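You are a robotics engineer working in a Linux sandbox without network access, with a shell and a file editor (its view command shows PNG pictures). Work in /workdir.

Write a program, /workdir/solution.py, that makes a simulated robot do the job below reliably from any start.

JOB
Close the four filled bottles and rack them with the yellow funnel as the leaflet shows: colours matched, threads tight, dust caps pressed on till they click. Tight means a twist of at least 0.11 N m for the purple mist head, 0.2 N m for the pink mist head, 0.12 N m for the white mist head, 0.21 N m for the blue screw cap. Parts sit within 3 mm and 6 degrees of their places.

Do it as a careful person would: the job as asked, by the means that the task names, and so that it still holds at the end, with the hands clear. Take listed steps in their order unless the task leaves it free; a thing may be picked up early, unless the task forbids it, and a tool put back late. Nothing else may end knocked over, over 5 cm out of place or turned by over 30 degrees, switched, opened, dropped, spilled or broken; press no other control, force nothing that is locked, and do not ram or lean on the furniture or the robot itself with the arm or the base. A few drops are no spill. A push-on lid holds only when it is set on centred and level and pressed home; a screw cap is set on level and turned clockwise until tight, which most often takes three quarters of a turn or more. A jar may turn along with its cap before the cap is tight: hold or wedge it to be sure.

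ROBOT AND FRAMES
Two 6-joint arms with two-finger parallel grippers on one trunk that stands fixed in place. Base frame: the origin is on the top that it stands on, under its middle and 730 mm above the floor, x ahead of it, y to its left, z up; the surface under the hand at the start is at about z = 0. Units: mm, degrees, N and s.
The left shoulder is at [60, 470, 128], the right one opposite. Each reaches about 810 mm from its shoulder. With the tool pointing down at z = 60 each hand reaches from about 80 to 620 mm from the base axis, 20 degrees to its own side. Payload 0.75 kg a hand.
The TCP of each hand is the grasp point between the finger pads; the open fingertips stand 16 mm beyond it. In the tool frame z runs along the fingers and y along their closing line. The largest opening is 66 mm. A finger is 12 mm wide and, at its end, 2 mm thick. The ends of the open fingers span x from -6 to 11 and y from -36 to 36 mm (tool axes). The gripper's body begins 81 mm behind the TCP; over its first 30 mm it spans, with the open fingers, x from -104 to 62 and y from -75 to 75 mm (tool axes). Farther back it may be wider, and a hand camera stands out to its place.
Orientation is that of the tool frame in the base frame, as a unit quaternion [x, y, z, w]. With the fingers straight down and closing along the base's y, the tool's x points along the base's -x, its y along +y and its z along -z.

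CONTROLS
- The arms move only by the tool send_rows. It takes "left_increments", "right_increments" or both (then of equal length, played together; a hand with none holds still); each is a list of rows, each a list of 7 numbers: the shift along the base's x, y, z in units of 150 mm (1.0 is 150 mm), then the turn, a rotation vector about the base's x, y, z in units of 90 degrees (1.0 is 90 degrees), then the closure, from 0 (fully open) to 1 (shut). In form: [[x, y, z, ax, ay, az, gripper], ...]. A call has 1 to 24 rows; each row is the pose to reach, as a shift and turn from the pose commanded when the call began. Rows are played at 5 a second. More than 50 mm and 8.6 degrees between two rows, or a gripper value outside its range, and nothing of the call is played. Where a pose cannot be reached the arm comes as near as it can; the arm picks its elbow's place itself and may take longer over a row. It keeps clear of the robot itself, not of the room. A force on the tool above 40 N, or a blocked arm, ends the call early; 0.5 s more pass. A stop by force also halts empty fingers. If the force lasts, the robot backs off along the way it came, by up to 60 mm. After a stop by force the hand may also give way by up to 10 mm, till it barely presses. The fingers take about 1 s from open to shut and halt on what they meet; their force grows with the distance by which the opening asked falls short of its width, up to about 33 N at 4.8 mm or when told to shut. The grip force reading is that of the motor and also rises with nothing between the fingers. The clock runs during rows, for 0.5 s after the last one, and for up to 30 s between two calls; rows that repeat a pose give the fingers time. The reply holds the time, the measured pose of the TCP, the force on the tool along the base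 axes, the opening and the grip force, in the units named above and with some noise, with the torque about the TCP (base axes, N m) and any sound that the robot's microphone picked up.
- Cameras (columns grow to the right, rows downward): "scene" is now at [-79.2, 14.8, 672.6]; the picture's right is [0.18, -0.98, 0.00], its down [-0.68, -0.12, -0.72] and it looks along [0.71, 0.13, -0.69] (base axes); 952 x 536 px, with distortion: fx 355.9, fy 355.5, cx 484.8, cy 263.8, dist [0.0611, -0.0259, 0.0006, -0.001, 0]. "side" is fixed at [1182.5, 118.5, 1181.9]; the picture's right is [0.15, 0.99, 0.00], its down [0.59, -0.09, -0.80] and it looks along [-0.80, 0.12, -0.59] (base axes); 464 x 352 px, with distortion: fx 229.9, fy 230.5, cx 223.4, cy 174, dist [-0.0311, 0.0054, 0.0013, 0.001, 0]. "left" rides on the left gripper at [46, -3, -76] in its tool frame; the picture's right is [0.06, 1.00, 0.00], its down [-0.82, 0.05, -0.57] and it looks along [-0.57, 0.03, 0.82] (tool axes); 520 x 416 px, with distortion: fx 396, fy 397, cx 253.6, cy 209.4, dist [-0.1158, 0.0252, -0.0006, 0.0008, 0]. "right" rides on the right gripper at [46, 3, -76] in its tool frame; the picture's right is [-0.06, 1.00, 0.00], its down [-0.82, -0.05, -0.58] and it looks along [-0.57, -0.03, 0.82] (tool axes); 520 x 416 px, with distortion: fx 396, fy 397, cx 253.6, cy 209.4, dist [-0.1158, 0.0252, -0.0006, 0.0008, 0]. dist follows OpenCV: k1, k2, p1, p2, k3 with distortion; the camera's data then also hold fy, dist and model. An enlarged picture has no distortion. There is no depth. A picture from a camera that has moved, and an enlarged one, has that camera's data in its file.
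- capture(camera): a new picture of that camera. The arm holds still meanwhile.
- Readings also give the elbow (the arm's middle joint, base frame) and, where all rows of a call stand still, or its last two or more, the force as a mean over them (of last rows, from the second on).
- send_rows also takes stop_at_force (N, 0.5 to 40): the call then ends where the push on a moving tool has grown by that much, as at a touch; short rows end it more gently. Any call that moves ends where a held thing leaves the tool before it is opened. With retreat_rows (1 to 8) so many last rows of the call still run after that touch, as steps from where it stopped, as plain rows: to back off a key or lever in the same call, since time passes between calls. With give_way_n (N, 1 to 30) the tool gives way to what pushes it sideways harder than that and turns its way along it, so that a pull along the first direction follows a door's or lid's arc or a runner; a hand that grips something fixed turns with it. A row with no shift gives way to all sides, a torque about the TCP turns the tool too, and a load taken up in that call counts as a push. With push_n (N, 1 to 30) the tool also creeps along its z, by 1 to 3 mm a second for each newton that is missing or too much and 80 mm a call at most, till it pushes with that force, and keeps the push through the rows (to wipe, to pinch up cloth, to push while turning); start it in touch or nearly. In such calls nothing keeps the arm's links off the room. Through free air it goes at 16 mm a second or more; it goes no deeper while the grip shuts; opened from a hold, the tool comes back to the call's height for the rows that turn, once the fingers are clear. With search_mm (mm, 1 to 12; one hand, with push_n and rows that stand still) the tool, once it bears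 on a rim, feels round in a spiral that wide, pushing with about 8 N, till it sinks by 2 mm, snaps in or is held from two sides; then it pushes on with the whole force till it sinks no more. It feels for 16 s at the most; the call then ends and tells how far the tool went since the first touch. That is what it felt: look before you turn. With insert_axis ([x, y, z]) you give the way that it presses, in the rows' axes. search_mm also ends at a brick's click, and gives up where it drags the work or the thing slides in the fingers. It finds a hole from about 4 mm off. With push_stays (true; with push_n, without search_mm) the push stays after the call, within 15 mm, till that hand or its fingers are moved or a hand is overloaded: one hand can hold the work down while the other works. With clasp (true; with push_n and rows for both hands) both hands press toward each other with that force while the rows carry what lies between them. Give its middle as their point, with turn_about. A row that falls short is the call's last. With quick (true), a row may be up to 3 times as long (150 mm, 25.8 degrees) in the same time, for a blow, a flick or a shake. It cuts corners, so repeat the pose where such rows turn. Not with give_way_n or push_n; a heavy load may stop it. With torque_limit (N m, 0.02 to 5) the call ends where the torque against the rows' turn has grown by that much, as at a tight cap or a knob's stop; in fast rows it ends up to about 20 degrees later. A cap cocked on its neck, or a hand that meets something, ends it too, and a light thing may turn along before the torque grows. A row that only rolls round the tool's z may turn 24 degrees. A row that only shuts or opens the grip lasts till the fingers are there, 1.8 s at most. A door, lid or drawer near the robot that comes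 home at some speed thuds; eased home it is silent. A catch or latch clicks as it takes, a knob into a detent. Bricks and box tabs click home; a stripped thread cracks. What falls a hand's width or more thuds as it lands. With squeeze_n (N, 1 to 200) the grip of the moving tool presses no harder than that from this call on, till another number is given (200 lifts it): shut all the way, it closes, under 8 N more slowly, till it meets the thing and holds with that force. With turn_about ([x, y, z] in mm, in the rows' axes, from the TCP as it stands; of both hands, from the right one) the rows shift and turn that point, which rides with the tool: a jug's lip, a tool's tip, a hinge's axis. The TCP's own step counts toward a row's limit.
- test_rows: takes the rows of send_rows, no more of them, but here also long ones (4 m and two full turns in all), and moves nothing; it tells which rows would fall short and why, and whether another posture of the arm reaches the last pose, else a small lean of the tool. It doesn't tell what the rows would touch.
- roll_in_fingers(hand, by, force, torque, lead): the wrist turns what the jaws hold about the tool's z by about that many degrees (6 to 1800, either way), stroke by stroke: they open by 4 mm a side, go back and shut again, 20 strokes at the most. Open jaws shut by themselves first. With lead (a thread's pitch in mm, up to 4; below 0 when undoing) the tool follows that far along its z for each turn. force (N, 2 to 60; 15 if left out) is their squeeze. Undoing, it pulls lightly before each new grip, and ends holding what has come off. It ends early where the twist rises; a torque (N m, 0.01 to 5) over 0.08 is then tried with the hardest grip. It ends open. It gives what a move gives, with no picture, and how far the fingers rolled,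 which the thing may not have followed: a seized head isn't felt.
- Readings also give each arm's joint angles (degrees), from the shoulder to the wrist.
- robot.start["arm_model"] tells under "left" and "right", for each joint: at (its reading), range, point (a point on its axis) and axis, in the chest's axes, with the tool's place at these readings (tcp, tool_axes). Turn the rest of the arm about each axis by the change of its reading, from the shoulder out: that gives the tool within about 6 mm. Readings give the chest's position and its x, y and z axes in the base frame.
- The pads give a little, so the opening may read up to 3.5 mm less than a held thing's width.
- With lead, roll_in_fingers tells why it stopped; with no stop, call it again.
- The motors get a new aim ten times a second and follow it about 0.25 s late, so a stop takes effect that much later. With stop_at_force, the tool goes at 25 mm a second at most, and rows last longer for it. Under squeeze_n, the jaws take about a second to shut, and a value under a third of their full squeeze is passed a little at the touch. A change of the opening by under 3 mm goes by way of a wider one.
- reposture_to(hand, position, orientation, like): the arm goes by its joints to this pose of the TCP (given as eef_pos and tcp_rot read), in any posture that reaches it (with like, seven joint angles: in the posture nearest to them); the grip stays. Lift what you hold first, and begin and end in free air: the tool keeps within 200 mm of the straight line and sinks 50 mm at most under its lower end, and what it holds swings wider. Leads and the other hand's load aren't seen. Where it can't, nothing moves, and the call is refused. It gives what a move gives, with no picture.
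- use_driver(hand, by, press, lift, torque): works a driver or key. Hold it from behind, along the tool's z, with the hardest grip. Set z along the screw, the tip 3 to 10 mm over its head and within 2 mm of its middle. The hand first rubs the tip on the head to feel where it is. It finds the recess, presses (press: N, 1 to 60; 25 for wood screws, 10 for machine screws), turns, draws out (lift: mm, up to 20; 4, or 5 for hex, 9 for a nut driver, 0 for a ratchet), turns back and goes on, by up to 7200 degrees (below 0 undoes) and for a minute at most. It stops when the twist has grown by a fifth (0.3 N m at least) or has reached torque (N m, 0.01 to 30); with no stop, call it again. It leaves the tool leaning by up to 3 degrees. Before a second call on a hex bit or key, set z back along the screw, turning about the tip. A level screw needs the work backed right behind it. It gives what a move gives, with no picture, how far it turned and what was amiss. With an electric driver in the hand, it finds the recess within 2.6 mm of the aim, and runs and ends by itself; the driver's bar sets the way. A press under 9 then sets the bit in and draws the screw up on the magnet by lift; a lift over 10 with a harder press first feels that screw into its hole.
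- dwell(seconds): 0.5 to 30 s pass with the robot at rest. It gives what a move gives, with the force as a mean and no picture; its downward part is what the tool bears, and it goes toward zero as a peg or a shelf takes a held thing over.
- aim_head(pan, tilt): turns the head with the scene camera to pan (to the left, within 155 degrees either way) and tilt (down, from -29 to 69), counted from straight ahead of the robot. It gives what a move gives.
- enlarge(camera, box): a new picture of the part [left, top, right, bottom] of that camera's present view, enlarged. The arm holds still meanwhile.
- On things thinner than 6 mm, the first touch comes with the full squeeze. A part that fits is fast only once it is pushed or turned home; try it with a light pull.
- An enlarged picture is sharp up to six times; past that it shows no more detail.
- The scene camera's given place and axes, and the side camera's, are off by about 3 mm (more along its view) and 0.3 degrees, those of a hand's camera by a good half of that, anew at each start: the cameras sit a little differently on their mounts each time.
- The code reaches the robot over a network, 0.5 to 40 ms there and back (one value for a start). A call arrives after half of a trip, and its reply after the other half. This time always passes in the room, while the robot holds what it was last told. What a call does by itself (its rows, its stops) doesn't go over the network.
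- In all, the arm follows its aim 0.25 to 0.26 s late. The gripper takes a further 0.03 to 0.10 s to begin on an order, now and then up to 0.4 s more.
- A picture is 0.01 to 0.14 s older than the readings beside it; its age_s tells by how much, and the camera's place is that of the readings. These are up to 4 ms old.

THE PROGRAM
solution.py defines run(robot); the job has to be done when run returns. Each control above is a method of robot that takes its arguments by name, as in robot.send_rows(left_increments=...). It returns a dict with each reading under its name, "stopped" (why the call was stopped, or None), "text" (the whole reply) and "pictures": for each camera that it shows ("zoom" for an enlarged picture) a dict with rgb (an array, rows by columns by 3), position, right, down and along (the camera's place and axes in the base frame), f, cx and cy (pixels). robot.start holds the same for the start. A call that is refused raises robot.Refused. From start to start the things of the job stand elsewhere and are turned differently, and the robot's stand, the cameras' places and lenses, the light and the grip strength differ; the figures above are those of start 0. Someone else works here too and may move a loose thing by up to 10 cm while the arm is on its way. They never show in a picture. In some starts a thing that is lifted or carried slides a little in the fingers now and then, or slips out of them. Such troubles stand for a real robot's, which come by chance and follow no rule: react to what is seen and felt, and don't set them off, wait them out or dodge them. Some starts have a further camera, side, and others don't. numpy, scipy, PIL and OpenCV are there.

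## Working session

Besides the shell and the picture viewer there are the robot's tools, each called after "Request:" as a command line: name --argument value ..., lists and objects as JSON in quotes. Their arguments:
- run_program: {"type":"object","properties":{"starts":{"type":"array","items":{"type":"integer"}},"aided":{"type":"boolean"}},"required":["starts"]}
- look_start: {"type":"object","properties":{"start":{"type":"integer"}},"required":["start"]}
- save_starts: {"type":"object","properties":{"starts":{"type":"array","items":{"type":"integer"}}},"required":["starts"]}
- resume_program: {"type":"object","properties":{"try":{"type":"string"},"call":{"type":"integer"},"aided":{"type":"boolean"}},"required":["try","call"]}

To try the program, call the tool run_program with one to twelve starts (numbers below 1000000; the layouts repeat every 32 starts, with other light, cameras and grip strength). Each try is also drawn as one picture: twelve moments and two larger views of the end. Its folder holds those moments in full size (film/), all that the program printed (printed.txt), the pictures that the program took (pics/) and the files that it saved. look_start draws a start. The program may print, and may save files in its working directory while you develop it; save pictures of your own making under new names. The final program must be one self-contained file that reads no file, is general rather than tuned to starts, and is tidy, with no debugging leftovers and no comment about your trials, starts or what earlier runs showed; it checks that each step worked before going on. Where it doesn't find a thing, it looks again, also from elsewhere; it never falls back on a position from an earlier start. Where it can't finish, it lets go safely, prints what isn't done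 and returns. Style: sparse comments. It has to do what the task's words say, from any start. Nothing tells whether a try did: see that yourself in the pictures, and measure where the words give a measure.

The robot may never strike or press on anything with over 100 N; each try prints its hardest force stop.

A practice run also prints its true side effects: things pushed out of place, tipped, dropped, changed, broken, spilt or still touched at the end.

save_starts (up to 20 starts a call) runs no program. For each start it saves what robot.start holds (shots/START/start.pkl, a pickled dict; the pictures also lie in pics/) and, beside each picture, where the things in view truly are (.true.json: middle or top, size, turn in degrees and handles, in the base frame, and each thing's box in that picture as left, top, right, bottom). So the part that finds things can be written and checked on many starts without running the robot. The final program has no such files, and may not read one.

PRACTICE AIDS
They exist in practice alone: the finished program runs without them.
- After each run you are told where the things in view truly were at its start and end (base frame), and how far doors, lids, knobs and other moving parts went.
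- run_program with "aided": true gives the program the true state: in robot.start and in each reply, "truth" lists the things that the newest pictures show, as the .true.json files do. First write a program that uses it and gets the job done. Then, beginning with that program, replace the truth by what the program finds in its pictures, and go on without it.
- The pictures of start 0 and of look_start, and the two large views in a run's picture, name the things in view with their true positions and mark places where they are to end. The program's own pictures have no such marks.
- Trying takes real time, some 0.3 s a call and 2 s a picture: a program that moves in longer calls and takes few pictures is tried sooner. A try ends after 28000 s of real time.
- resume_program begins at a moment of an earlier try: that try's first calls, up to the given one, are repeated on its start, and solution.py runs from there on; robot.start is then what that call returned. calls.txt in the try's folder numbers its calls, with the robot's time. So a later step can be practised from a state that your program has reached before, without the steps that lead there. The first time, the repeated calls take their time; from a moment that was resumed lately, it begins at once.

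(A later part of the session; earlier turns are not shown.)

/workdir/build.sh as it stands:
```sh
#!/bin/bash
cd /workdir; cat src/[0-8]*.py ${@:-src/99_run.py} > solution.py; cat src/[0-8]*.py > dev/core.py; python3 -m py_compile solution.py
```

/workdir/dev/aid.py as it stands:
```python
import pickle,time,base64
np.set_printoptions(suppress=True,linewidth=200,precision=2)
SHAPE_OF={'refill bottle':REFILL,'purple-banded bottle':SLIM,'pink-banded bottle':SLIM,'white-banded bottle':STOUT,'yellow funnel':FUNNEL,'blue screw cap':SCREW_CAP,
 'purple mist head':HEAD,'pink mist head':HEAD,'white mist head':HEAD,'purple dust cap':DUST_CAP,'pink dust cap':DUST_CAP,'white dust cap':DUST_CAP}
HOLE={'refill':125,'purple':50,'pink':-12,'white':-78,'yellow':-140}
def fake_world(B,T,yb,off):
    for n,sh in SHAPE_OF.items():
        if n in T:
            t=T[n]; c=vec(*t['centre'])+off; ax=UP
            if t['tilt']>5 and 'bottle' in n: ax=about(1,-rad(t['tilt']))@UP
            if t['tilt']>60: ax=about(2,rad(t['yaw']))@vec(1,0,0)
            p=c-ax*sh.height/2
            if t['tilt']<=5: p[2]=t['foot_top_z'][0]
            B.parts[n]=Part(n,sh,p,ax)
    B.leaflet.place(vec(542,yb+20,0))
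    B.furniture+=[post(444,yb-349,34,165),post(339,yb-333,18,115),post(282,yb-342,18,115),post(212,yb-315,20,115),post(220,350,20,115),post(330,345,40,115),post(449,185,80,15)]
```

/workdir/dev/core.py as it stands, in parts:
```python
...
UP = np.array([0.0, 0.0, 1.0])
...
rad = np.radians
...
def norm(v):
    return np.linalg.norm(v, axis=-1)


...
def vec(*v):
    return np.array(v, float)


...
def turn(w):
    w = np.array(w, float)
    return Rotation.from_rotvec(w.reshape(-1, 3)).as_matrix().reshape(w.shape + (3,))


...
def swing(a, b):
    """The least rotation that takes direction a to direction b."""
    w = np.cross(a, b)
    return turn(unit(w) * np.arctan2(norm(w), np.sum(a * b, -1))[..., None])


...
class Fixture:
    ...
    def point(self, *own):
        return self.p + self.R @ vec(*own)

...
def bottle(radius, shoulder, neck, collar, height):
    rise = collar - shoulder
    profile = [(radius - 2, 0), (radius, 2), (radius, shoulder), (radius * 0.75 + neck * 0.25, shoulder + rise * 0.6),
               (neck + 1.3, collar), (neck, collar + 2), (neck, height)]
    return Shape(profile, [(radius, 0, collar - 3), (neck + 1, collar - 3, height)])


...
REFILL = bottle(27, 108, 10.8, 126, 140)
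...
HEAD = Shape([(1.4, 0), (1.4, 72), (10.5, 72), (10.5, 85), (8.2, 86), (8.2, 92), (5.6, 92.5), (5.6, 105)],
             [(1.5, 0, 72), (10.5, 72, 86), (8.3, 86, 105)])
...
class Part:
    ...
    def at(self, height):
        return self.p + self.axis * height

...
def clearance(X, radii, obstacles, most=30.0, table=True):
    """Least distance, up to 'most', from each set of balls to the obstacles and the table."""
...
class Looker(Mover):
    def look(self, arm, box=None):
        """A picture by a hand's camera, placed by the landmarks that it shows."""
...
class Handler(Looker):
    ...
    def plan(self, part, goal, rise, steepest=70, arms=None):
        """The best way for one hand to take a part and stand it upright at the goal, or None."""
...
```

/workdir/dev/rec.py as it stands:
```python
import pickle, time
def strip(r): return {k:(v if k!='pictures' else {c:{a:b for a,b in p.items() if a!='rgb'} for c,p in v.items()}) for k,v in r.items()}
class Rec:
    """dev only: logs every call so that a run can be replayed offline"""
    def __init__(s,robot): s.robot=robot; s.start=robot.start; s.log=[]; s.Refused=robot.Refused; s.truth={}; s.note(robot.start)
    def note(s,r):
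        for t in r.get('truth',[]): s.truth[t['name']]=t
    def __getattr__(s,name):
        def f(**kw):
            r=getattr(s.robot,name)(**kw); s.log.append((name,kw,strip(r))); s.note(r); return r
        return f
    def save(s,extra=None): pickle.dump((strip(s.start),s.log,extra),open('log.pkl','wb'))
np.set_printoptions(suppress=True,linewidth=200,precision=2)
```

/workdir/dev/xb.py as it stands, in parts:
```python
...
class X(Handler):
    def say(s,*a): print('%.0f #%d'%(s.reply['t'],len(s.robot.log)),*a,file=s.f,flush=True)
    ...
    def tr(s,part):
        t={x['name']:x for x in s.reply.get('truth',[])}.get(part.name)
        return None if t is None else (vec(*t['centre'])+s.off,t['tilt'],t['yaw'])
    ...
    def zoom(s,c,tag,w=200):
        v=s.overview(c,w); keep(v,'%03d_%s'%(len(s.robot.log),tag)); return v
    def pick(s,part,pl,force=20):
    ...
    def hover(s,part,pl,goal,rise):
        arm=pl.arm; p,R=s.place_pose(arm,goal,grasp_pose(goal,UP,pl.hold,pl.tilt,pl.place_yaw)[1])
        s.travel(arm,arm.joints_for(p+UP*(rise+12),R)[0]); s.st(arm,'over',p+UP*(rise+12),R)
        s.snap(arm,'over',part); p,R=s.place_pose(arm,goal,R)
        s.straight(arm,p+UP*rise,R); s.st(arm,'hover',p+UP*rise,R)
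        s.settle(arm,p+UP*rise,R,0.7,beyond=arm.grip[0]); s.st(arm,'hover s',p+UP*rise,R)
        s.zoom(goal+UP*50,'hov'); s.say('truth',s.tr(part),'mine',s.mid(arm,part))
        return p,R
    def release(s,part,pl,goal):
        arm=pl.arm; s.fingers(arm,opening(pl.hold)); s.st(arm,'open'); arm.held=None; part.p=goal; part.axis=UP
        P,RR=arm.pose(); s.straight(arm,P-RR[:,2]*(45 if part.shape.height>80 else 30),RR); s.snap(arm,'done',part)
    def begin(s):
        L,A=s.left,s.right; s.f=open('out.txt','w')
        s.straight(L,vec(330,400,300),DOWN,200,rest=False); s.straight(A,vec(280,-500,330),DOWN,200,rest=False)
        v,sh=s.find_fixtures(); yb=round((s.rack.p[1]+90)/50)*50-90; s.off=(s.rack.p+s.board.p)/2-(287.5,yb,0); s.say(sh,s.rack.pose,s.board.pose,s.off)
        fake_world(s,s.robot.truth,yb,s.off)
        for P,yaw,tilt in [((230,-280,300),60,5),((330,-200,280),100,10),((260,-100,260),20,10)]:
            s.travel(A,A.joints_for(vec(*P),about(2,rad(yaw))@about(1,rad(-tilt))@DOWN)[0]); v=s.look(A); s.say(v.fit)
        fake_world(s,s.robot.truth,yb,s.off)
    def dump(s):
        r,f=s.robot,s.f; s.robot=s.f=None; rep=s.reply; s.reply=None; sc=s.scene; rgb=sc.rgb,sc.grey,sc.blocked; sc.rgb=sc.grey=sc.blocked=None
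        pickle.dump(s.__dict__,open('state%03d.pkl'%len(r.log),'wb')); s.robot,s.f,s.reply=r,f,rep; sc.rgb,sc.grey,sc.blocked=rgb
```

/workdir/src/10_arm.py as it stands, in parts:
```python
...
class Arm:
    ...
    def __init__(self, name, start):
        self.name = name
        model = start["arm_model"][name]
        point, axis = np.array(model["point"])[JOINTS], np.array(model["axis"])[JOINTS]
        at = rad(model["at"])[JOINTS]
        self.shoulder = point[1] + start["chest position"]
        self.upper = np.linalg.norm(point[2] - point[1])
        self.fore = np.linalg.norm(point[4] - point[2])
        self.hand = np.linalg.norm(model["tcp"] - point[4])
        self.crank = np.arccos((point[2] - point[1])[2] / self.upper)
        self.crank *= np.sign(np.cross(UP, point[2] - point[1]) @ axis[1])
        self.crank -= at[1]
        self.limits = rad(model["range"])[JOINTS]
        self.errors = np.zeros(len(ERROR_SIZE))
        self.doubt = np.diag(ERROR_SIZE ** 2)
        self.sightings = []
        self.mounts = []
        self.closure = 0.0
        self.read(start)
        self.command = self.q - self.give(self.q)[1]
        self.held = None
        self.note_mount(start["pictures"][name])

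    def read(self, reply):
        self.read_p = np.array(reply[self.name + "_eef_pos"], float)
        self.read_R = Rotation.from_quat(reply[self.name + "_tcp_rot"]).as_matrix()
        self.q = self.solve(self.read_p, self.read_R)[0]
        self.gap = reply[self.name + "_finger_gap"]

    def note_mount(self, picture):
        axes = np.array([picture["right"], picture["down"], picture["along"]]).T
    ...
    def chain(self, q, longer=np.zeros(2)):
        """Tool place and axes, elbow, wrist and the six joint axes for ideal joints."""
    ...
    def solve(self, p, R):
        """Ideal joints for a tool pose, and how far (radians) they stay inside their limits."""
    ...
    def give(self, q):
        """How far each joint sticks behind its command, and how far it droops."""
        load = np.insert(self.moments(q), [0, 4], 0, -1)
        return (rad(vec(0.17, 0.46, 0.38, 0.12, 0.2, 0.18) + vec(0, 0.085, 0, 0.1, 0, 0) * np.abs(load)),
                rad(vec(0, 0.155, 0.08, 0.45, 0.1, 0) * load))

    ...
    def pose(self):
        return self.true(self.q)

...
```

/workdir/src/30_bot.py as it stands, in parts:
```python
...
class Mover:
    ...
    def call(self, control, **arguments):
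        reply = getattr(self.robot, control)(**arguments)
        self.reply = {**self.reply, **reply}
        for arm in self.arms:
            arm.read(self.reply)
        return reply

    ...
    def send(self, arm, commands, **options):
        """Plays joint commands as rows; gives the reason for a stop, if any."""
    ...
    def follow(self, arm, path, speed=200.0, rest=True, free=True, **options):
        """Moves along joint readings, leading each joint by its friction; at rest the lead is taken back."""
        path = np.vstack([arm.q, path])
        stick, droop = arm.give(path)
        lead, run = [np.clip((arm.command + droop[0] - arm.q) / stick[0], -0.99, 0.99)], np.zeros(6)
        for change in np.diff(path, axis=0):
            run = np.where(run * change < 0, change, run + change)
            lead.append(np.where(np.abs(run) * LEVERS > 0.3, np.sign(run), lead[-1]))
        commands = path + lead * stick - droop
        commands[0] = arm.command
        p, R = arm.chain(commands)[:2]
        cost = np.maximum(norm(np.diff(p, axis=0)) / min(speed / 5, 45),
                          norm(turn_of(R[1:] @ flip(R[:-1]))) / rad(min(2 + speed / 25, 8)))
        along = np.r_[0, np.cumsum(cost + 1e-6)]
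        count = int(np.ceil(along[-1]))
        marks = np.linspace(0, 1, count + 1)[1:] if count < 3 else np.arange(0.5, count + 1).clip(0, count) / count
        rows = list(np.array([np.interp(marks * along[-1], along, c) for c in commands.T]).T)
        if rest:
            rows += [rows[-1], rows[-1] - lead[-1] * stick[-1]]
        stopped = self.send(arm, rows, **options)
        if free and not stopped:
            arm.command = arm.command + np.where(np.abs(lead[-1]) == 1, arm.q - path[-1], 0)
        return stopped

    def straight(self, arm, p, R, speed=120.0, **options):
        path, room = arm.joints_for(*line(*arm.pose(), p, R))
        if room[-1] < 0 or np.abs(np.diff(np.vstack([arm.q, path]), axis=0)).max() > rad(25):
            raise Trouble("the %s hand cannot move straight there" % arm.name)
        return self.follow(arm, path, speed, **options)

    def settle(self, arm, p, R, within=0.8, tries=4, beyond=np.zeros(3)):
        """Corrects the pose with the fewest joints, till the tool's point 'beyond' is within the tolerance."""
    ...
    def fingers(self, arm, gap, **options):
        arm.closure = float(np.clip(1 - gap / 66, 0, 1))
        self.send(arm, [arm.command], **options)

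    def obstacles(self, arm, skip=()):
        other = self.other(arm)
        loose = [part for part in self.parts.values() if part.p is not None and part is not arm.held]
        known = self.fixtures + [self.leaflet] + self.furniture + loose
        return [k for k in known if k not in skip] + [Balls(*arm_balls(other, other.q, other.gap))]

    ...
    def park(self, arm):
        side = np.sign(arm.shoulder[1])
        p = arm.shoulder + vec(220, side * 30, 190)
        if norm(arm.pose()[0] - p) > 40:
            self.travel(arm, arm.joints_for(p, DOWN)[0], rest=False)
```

```bash
cd /workdir; sed 's/  */ /g; s/\.0\b//g' runs/015*/out.txt | cut -c1-220 | grep -v '^left'
```

```text
['chest position', 'chest axes', 'head pan, tilt', 'truth', 'pictures', 'arm_model']
back [214.1, -267.8, 111.5] -160.8 [-5.1, -4.4, -2.5] -0.01 32.9 None [([213, -268, 71], 17, 0), ([213, -268, 55], 113, 0)] []
press [215.7, -266.2, 111.4] -161.1 [-2.7, -3.7, 19.5] -0.03 19.7 None [([215, -267, 71], 17, 1), ([214, -267, 55], 113, 1)] []
wedge T[-0.27 -0.18 0.02] [218.9, -267.3, 111.3] -164 [-6.5, -8.7, 15.6] 0 19.7 None [([217, -267, 71], 18, 3), ([216, -267, 56], 114, 3)] []
 roll T[-0.36 -0.07 0.12] [219.8, -266.4, 111.6] -153.4 [-4.1, -4.2, 15.4] 0.23 19.7 None [([217, -266, 71], 6, 4), ([216, -267, 56], 102, 3)] []
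 roll T[-0.22 0.04 0.08] [220, -266, 111.6] -141.6 [-4, -4.5, 14.9] 0.21 19.7 None [([217, -266, 71], -6, 4), ([216, -267, 56], 90, 4)] []
wedge T[-0.18 -0.19 0.01] [221, -266.3, 111.9] -142.1 [-6.8, -7.5, 14.9] 0.02 19.7 None [([217, -267, 71], -6, 4), ([216, -267, 56], 90, 4)] []
 roll T[-0.21 0.03 0.08] [221.4, -266, 111.9] -131.2 [-2.3, -4.5, 14.1] 0.18 19.6 None [([218, -266, 72], -18, 4), ([217, -267, 56], 78, 4)] []
 roll T[-0.04 -0.17 0.08] [221.1, -265.5, 111.7] -119.4 [-2.5, -4.2, 14.8] 0.28 19.6 None [([217, -266, 72], -29, 4), ([216, -266, 56], 67, 4)] []
wedge T[-0.06 -0.15 0.03] [221.8, -265.6, 111.5] -119.7 [-6.4, -6.8, 12.3] 0.05 19.5 None [([218, -266, 72], -29, 5), ([217, -266, 56], 67, 5)] []
 roll T[-0.07 -0.05 0.07] [222.2, -265.1, 110.9] -109.1 [-5.1, -4.6, 12.8] 0.28 19.6 None [([218, -266, 72], -40, 5), ([217, -266, 56], 56, 5)] []
 roll T[-0.04 -0.01 0.07] [222.7, -264.4, 111.1] -97 [-3, -3.2, 12.1] 0.26 19.6 None [([218, -265, 72], -51, 5), ([217, -266, 56], 45, 5)] []
wedge T[ 0.09 -0.23 0.02] [223.4, -264.2, 110.9] -97.1 [-7.5, -4.3, 9.8] -0.05 19.6 None [([218, -265, 72], -51, 6), ([217, -266, 56], 45, 6)] []
 roll T[ 0.34 -0.23 0.16] [222.7, -263.2, 110.6] -87.1 [-6.7, -3, 10.2] 0.36 19.6 None [([218, -264, 72], -57, 6), ([217, -265, 57], 39, 6)] []
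 roll T[ 0.23 -0.21 0.26] [223.2, -263.4, 110.5] -75.3 [-5.4, -2, 13.2] 0.37 19.9 None [([218, -263, 72], -59, 7), ([217, -265, 57], 37, 6)] []
```

```bash
cd /workdir
python3 - <<'EOF'
s=open('src/30_bot.py').read()
s=s.replace('''        if free and not stopped:
            arm.command = arm.command + np.where(np.abs(lead[-1]) == 1, arm.q - path[-1], 0)
        return stopped
''','''        if free and not stopped and (not rest or abs(arm.force[2]) < 5):
            moved = np.abs(lead[-1]) == 1
            short = (path[-1] - arm.q) * lead[-1]
            if rest and np.abs(path - path[0]).max() < rad(8):
                turned = moved & (lead[-1] * arm.heading < 0)
                arm.stickiness = np.clip(arm.stickiness + turned * (0.15 * short / stick[-1]).clip(-0.1, 0.1), 0.6, 1.6)
            arm.command = arm.command - moved * short * lead[-1]
            arm.heading = np.where(moved, lead[-1], arm.heading)
        return stopped
''')
s=s.replace('''            arm.read(self.reply)
''','''            arm.read(self.reply)
''')
open('src/30_bot.py','w').write(s)
s=open('src/10_arm.py').read()
s=s.replace('''        self.gap = reply[self.name + "_finger_gap"]
''','''        self.gap = reply[self.name + "_finger_gap"]
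        self.force = vec(*reply[self.name + "_wrist_force"])
''')
s=s.replace('''        self.closure = 0.0
''','''        self.closure = 0.0
        self.stickiness, self.heading = np.ones(6), np.zeros(6)
''')
s=s.replace('''        return (rad(vec(0.17, 0.46, 0.38, 0.12, 0.2, 0.18) + vec(0, 0.085, 0, 0.1, 0, 0) * np.abs(load)),
                rad(vec(0, 0.155, 0.08, 0.45, 0.1, 0) * load))''','''        stick = vec(0.18, 0.5, 0.42, 0.13, 0.21, 0.2) + vec(0, 0.09, 0, 0.1, 0, 0) * np.abs(load)
        return rad(stick * self.stickiness), rad(vec(0, 0.155, 0.08, 0.45, 0.1, 0) * load)''')
open('src/10_arm.py','w').write(s)
EOF
cat > dev/x6.py <<'EOF'
def lower(s,arm,p,R,heights,tag='low'):
    for h in heights:
        s.straight(arm,p+UP*h,R,50); s.st(arm,'%s %.0f'%(tag,h),p+UP*h,R)
        if arm.force[2]>6: break
    return (arm.pose()[0]-p)[2]
def roll(s,arm,angle,step,sink=0,**o):
    n=int(abs(angle)/step)+1; c=arm.command.copy(); p,R=arm.chain(c)[:2]
    k=np.arange(1,n+1)/n; z=arm.pose()[1][:,2]
    base=arm.solve(p+z*sink*k[:,None],np.broadcast_to(R,(n,3,3)))[0]; base[:,5]+=rad(angle)*k
    q0=arm.q[5]; st=s.send(arm,base,**o); return np.degrees(arm.q[5]-q0),st
def screw(s,arm,part,bottle,hold,need):
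    p,R=arm.pose(); total=0
    def tt(): s.look(arm); s.say('   truth',s.tr(part),s.tr(bottle))
    tt()
    for stroke in range(3):
        P,R=arm.pose(); P[:2]=bottle.p[:2]; R=swing(R[:,2],-UP)@R
        s.straight(arm,P,R); s.st(arm,'relax',P,R)
        s.fingers(arm,hold.width+9); roll(s,arm,(-165 if stroke<2 else 0)-np.degrees(arm.q[5]),22); R=arm.pose()[1]; R=swing(R[:,2],-UP)@R
        s.settle(arm,P,R); s.st(arm,'back',P,R)
        s.fingers(arm,0,squeeze_n=200)
        if stroke<2:
            s.call('send_rows',right_increments=[[0,0,0,0,0,0,1]]*5,push_n=15); s.st(arm,'pushed',P,R)
            a,st=roll(s,arm,330,15,push_n=15,torque_limit=need+.06); total+=a; s.st(arm,'stroke %.0f'%a,P,R); tt()
        else:
            side=s.rack.R[:,1]*(-1 if bottle.shape is REFILL else 1); pivot=bottle.at(12)
            for lean in (0,3,4.5,6,7.5):
                T=turn(np.cross(UP,side)*rad(lean)); R=swing(arm.pose()[1][:,2],-UP)@arm.pose()[1]
                s.straight(arm,pivot+T@(P-pivot)-UP*7,T@R,free=False); s.st(arm,'wedge %.1f'%lean,P,R)
                a,st=roll(s,arm,30,4,torque_limit=need+.06); s.st(arm,'tighten %.0f'%a,P,R); tt()
                if st: break
    R=swing(arm.pose()[1][:,2],-UP)@arm.pose()[1]; s.straight(arm,P,R); s.st(arm,'relax',P,R)
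def run(robot):
    robot=Rec(robot); B=X(robot); A=B.right
    def upd(part):
        t=robot.truth[part.name]; part.p=vec(*t['centre'])+B.off-UP*part.shape.height/2; part.axis=UP
    def stage(part):
        spots=[B.board.point(x,y,8) for x in (-45,-20) for y in range(-180,100,40)]
        spots=[c for c in spots if clearance(c[None]+UP*20,0,B.obstacles(A,[part,B.board]),60,False)>45]
        for c in sorted(spots,key=lambda c:norm(c-vec(330,-120,0)))[:5]:
            pl=B.plan(part,c,20)
            if pl: break
        B.pick(part,pl,12); p,R=B.hover(part,pl,c,6); lower(B,pl.arm,p,R,(1,-2)); B.release(part,pl,c); upd(part)
    try:
        B.begin()
        for n in ['refill bottle','purple-banded bottle','pink-banded bottle','white-banded bottle','yellow funnel']:
            part=B.parts[n]; goal=B.rack.point(4,HOLE[n.split()[0].split('-')[0]],8 if 'bottle' in n else 10)
            pl=B.plan(part,goal,40,arms=[A]); arm=pl.arm; B.pick(part,pl,20 if 'bottle' in n else 10)
            p,R=B.hover(part,pl,goal,28)
            if n[:4]=='pink': p=p+(3,1,0)
            h=lower(B,arm,p,R,(20,2,-2))
            if h>15:
                B.call('send_rows',right_increments=[[0,0,0,0,0,0,1]]*2,push_n=10,search_mm=5,insert_axis=[0,0,-1]); B.st(arm,'search',p,R)
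            B.release(part,pl,goal)
        B.dump()
        for n,b,need in (('purple mist head','purple-banded bottle',.11),('pink mist head','pink-banded bottle',.2),('white mist head','white-banded bottle',.12),('blue screw cap','refill bottle',.21)):
            part=B.parts[n]; bottle=B.parts[b]; head=part.shape is HEAD; goal=bottle.at(bottle.shape.height-(72 if head else 0)-7.5)
            def pln():
                B.parts.pop(b); pl=B.plan(part,goal,92 if head else 25,0,[A]); B.parts[b]=bottle; return pl
            pl=pln()
            if pl is None: stage(part); pl=pln()
            B.pick(part,pl,20); p,R=B.hover(part,pl,goal,84 if head else 12)
            if head: B.straight(A,p+UP*20,R,60); B.straight(A,p+UP*11,R,60); B.settle(A,p+UP*11,R)
            h=lower(B,A,p,R,(5,1,-2,-5,-8)); B.say('seat',h); A.held=None; part.p=goal
            screw(B,A,part,bottle,pl.hold,need); B.release(part,pl,goal-UP*4.5); B.say('   truth',B.tr(part),B.tr(bottle)); B.dump()
        for c in ('white','pink','purple'):
            n=c+' dust cap'
            if n not in B.parts: fake_world(B2:=X.__new__(X),{},0,0) if 0 else None; continue
            part=B.parts[n]; head=B.parts[c+' mist head']; goal=head.at(85.5)
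            if part.axis[2]<.9: continue
            def pln():
                B.parts.pop(head.name); pl=B.plan(part,goal,35,20,[A]); B.parts[head.name]=head; return pl
            pl=pln()
            if pl is None: stage(part); pl=pln()
            B.pick(part,pl,25); p,R=B.hover(part,pl,goal,24)
            for h in (14,8,4,1,-2,-5,-8):
                B.straight(A,p+UP*h,R,50); B.st(A,'cap %d'%h,p+UP*h,R); B.look(A); B.say('   truth',B.tr(part),B.tr(head))
                if A.force[2]>22: break
            B.zoom(goal,'cap',100); B.release(part,pl,goal); B.zoom(goal,'cap',100)
        B.park(A); B.zoom(B.rack.p+UP*60,'end',450); B.say(A.stickiness)
    except Exception as e:
        import traceback; traceback.print_exc(file=B.f)
    B.f.close(); robot.save()
EOF
./build.sh dev/rec.py dev/aid.py dev/xb.py dev/x6.py
```

```text
(no output)
```

Request:
run_program --starts '[29,20]' --aided true

```text
start 29: the program crashed; ended at 188 s after 131 calls; force stops 6, the hardest at 58 N; side effects: none; picture: runs/016_start29/film.png
truly, at the start (base frame, mm): yellow funnel middle [320.0, -387.0, 38.0], turned -160.0 degrees; purple-banded bottle middle [251.0, 139.0, 46.0], turned 173.0 degrees; pink-banded bottle middle [183.0, 57.0, 46.0], turned -150.0 degrees; white-banded bottle middle [313.0, -215.0, 55.0], turned -174.0 degrees; refill bottle middle [492.0, -290.0, 70.0], turned 92.0 degrees; purple mist head middle [405.0, -245.0, 74.0], turned -90.0 degrees; purple dust cap middle [337.0, -53.0, 19.0], turned 63.0 degrees; pink mist head middle [405.0, -300.0, 74.0], turned -90.0 degrees; pink dust cap middle [494.0, -372.0, 11.0], turned 134.0 degrees; white mist head middle [405.0, -190.0, 74.0], turned -90.0 degrees;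 blue screw cap middle [392.0, -135.0, 16.0], turned 75.0 degrees; white spray button middle [213.0, -505.0, 109.0], slid to -0.0 (shut 0.0, open 5.0); pink spray button middle [282.0, -531.0, 107.0], slid to -0.0 (shut 0.0, open 5.0); white spray head middle [213.0, -505.0, 77.0], turned 70.0 degrees; purple spray button middle [339.0, -523.0, 107.0], slid to -0.0 (shut 0.0, open 5.0); pink spray head middle [282.0, -531.0, 75.0], turned -140.0 degrees
truly, at the end (base frame, mm): yellow funnel middle [214.0, -329.0, 40.0], turned -110.0 degrees; purple-banded bottle middle [214.0, -139.0, 54.0], turned -157.0 degrees; pink-banded bottle middle [214.0, -202.0, 54.0], turned -170.0 degrees; white-banded bottle middle [193.0, -284.0, 57.0], turned -166.0 degrees; refill bottle middle [214.0, -64.0, 78.0], turned 142.0 degrees; purple mist head middle [405.0, -245.0, 74.0], turned -90.0 degrees; purple dust cap middle [337.0, -53.0, 19.0], turned 63.0 degrees; pink mist head middle [405.0, -300.0, 74.0], turned -90.0 degrees; white mist head middle [405.0, -190.0, 74.0], turned -90.0 degrees; white dust cap middle [266.0, -95.0, 10.0], turned -93.0 degrees; blue screw cap middle [392.0, -135.0, 16.0], turned 75.0 degrees; bottle rack middle [210.0, -190.0, 16.0], turned -90.0 degrees; white spray button middle [213.0, -505.0, 109.0], slid to -0.0 (shut 0.0, open 5.0); white spray head middle [213.0, -505.0, 77.0], turned 70.0 degrees; white-topped spray bottle middle [213.0, -505.0, 47.0], turned 70.0 degrees; dip tube of the white head middle [212.0, -501.0, 26.0], turned to -0.1 degrees (shut -32.0, open 32.0)
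truly, parts that move: white spray button slides from 0 (shut) to 5 (open) mm: -0 at the start, -0 to -0 on the way, -0 at the end; pink spray button slides from 0 (shut) to 5 (open) mm: -0 at the start, -0 to -0 on the way, -0 at the end; purple spray button slides from 0 (shut) to 5 (open) mm: -0 at the start, -0 to -0 on the way, -0 at the end; green spray button slides from 0 (shut) to 5 (open) mm: -0 at the start, -0 to -0 on the way, -0 at the end; blue spray button slides from 0 (shut) to 5 (open) mm: -0 at the start, -0 to -0 on the way, -0 at the end; flip lid of the solution bottle turns from 0 (shut) to 150 (open) degrees: -0 at the start, -0 to -0 on the way, -0 at the end; dip tube of the green head turns from -32 (shut) to 32 (open) degrees: -0.1 at the start, -0.1 to -0.1 on the way, -0.1 at the end; dip tube of the blue head turns from -32 (shut) to 32 (open) degrees: -0.1 at the start, -0.1 to -0.1 on the way, -0.1 at the end
Traceback (most recent call last):
  File "solution.py", line 1037, in run
    B.dump()
    ~~~~~~^^
  File "solution.py", line 983, in dump
    pickle.dump(s.__dict__,open('state%03d.pkl'%len(r.log),'wb')); s.robot,s.f,s.reply=r,f,rep; sc.rgb,sc.grey,sc.blocked=rgb
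    ~~~~~~~~~~~^^^^^^^^^^^^^^^^^^^^^^^^^^^^^^^^^^^^^^^^^^^^^^^^^^
_pickle.PicklingError: Can't pickle <class '<run_path>.Arm'>: import of module '<run_path>' failed
Traceback (most recent call last):
  File "solution.py", line 1065, in run
    B.f.close(); robot.save()
    ^^^^^^^^^
AttributeError: 'NoneType' object has no attribute 'close'

start 20: the program crashed; ended at 205 s after 145 calls; force stops 0; side effects: none; picture: runs/016_start20/film.png
truly, at the start (base frame, mm): yellow funnel middle [498.0, -164.0, 30.0], turned -30.0 degrees; purple-banded bottle middle [507.0, -278.0, 46.0], turned 173.0 degrees; pink-banded bottle middle [287.0, 187.0, 46.0], turned 107.0 degrees; white-banded bottle middle [407.0, -75.0, 55.0], turned -111.0 degrees; refill bottle middle [517.0, -45.0, 70.0], turned 13.0 degrees; purple mist head middle [405.0, -195.0, 74.0], turned -90.0 degrees; purple dust cap middle [319.0, -116.0, 19.0], turned 73.0 degrees; pink mist head middle [405.0, -250.0, 74.0], turned -90.0 degrees; pink dust cap middle [509.0, -323.0, 11.0], turned 87.0 degrees; white mist head middle [405.0, -140.0, 74.0], turned -90.0 degrees; white dust cap middle [291.0, 44.0, 19.0], turned -27.0 degrees; blue screw cap middle [161.0, 109.0, 8.0], turned 44.0 degrees; green spray button middle [330.0, 370.0, 109.0], slid to -0.0 (shut 0.0, open 5.0); green spray head middle [330.0, 370.0, 77.0], turned -120.0 degrees; lab beaker middle [480.0, 520.0, 48.0], turned -160.0 degrees; green-topped spray bottle middle [330.0, 370.0, 47.0], turned -120.0 degrees
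truly, at the end (base frame, mm): yellow funnel middle [215.0, -280.0, 40.0], turned 21.0 degrees; purple-banded bottle middle [215.0, -90.0, 54.0], turned -137.0 degrees; pink-banded bottle middle [215.0, -152.0, 54.0], turned 148.0 degrees; white-banded bottle middle [213.0, -218.0, 55.0], turned -90.0 degrees; refill bottle middle [215.0, -14.0, 78.0], turned 73.0 degrees; purple mist head middle [405.0, -195.0, 74.0], turned -90.0 degrees; purple dust cap middle [319.0, -116.0, 19.0], turned 73.0 degrees; pink mist head middle [405.0, -250.0, 74.0], turned -90.0 degrees; white mist head middle [405.0, -140.0, 74.0], turned -90.0 degrees; white dust cap middle [291.0, 44.0, 19.0], turned -27.0 degrees; blue screw cap middle [161.0, 109.0, 8.0], turned 44.0 degrees; bottle rack middle [210.0, -140.0, 16.0], turned -90.0 degrees; white spray button middle [213.0, -455.0, 109.0], slid to -0.0 (shut 0.0, open 5.0); white spray head middle [213.0, -455.0, 77.0], turned 70.0 degrees; white-topped spray bottle middle [213.0, -455.0, 47.0], turned 70.0 degrees; dip tube of the white head middle [212.0, -451.0, 26.0], turned to -0.1 degrees (shut -32.0, open 32.0)
truly, parts that move: green spray button slides from 0 (shut) to 5 (open) mm: -0 at the start, -0 to -0 on the way, -0 at the end; blue spray button slides from 0 (shut) to 5 (open) mm: -0 at the start, -0 to -0 on the way, -0 at the end; pink spray button slides from 0 (shut) to 5 (open) mm: -0 at the start, -0 to -0 on the way, -0 at the end; flip lid of the solution bottle turns from 0 (shut) to 150 (open) degrees: -0 at the start, -0 to -0 on the way, -0 at the end; dip tube of the green head turns from -32 (shut) to 32 (open) degrees: -0.1 at the start, -0.1 to -0.1 on the way, -0.1 at the end; white spray button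 slides from 0 (shut) to 5 (open) mm: -0 at the start, -0 to -0 on the way, -0 at the end; dip tube of the white head turns from -32 (shut) to 32 (open) degrees: -0.1 at the start, -0.1 to -0.1 on the way, -0.1 at the end
Traceback (most recent call last):
  File "solution.py", line 1037, in run
    B.dump()
    ~~~~~~^^
  File "solution.py", line 983, in dump
    pickle.dump(s.__dict__,open('state%03d.pkl'%len(r.log),'wb')); s.robot,s.f,s.reply=r,f,rep; sc.rgb,sc.grey,sc.blocked=rgb
    ~~~~~~~~~~~^^^^^^^^^^^^^^^^^^^^^^^^^^^^^^^^^^^^^^^^^^^^^^^^^^
_pickle.PicklingError: Can't pickle <class '<run_path>.Arm'>: import of module '<run_path>' failed
Traceback (most recent call last):
  File "solution.py", line 1065, in run
    B.f.close(); robot.save()
    ^^^^^^^^^
AttributeError: 'NoneType' object has no attribute 'close'
```

```bash
cd /workdir; cat > dev/sh.sh <<'EOF'
#!/bin/bash
sed -E 's/np\.int64//g; s/array//g; s/ +/ /g; s/\[ /[/g; s/ \]/]/g; s/([0-9]\.[0-9])[0-9]([] ])/\1\2/g; s/at miss //; s/\.0?([] ,])/\1/g; s/T \[[^,]*,[^,]*, /Tz[/' $@ | cut -c1-330
EOF
chmod +x dev/sh.sh; dev/sh.sh runs/016_start29/out.txt | grep -v -E 'look|^[0-9]+ #[0-9]+ (pre|25|25s|3|lifted|over|hover|open|shut| grip|truth) ' | head -150
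```

```text
5 #6 [np.float64(1.0), np.float64(0.9019607843137255)] [208.1 -189.8 0] [362.8 -190 0] [-2 0 0]
10 #8 ((268), (277))
13 #10 ((170), (171))
16 #12 ((104), (106))
16 #12 PICK refill bottle right Hold(low=90, width=54, depth=12, cost=0) [0 -80 -30]
28 #19 0s [-0.2 0.3 -0] [0 -0 -0.1] F [3.9, 0.7, 0.7] Tz[0] gap 66.2 0.1 
29 #20 grip [-0.4 -0 105.9] [-0 0 -1]
44 #32 low 20 [0.6 0.5 0] [-0 0.1 -0] F [-2.2, -5.5, -4.1] Tz[0] gap 52.6 19.3 
45 #33 low 2 [-0.1 0.6 -0.4] [0 0 0] F [-1, -3.6, -3.7] Tz[0] gap 52.6 18.8 
47 #34 low -2 [0.3 0.2 3.3] [0.2 -0.2 0.1] F [1.5, 5.1, 8.2] Tz[0] gap 52.6 18.6 
49 #37 PICK purple-banded bottle right Hold(low=52, width=32, depth=12, cost=0) [-30 90 120]
64 #46 0s [0 0.6 1] [0.3 0.1 -0.2] F [4, 9.5, 0.4] Tz[0] gap 47.3 0.1 
66 #47 grip [33.5 -0.8 60.2] [-0.5 0 -0.8]
78 #58 low 20 [-0.8 -0.6 0.3] [-0 -0.2 0] F [-1, -0.3, -1.9] Tz[-0] gap 31 18 
80 #59 low 2 [0.1 0.5 0.4] [0 0 0.1] F [0.1, -0.4, -1.5] Tz[-0] gap 31 17.7 
82 #60 low -2 [-0.1 1 3.1] [0.6 0.1 -0] F [-1.8, -3, 4.3] Tz[0] gap 31 18.2 
84 #63 PICK pink-banded bottle right Hold(low=52, width=32, depth=12, cost=0) [0 -50 -70]
96 #68 0s [-0.2 -0.5 0.3] [-0.1 -0 0] F [-1, -3.2, -1.3] Tz[0] gap 47.3 0.1 
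97 #69 grip [0.4 0.4 68.7] [-0 -0 -1]
108 #78 low 20 [-0.9 -0.8 -0.4] [0.1 0.4 0] F [-0.7, 0, -0.4] Tz[0] gap 30.6 19 
110 #79 low 2 [-1.9 -0 -1] [-0.1 0.3 0] F [0.7, 0.8, 0.1] Tz[-0] gap 30.6 19.3 
111 #80 low -2 [-2.1 -0 1.8] [0 0.2 0] F [-3.1, -0.3, 5.3] Tz[0] gap 30.6 19.3 
114 #83 PICK white-banded bottle right Hold(low=53, width=38, depth=12, cost=0) [0 90 100]
128 #91 0s [0 -0.1 0.3] [0.2 -0.2 0] F [1.4, 0.8, -0.5] Tz[-0] gap 52.7 0 
129 #92 grip [0.9 0.7 69.3] [-0 -0 -1]
141 #104 low 20 [7.8 4.8 30.7] [2.9 -2.7 -0.2] F [-0.3, -1.1, 6.2] Tz[-0] gap 15.8 19.2 stopped in row 5 (right hand): the force on the tool passed its limit at 56 N (the readings are from after the stop); the commanded pose is now the measured one stops so far: 6, the hardest at 58 N / stopped in row 5 (right hand): the force o
158 #105 search [9.5 -1.6 51.2] [3.7 -3.3 0.9] F [5.5, 4.6, 11.6] Tz[0] gap 15.9 18.3 the right tool went since the first touch: [1.3, -7.2, 0.4] / stops so far: 6, the hardest at 58 N
161 #108 PICK yellow funnel right Hold(low=48, width=52, depth=8, cost=0) [0 30 80]
169 #113 0s [-0.1 -0.6 0] [-0.2 -0.2 -0.1] F [-1, 0.2, -1.2] Tz[0] gap 66.1 0.1 stops so far: 6, the hardest at 58 N
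171 #114 grip [-0 0.8 64.2] [-0 -0 -1]
183 #126 low 20 [-0.7 -0.7 -0.4] [-0.3 0 0.1] F [1.9, 1, -1] Tz[-0] gap 49.4 7.4 stops so far: 6, the hardest at 58 N
185 #127 low 2 [-0.3 -0.3 -0.4] [0 0.1 -0] F [2.7, 3.5, 0.7] Tz[0] gap 49.4 8.3 stops so far: 6, the hardest at 58 N
186 #128 low -2 [0.6 0.9 1.9] [0.3 -0.2 -0] F [-0.7, -1, 8] Tz[0] gap 49.4 7.3 stops so far: 6, the hardest at 58 N
```

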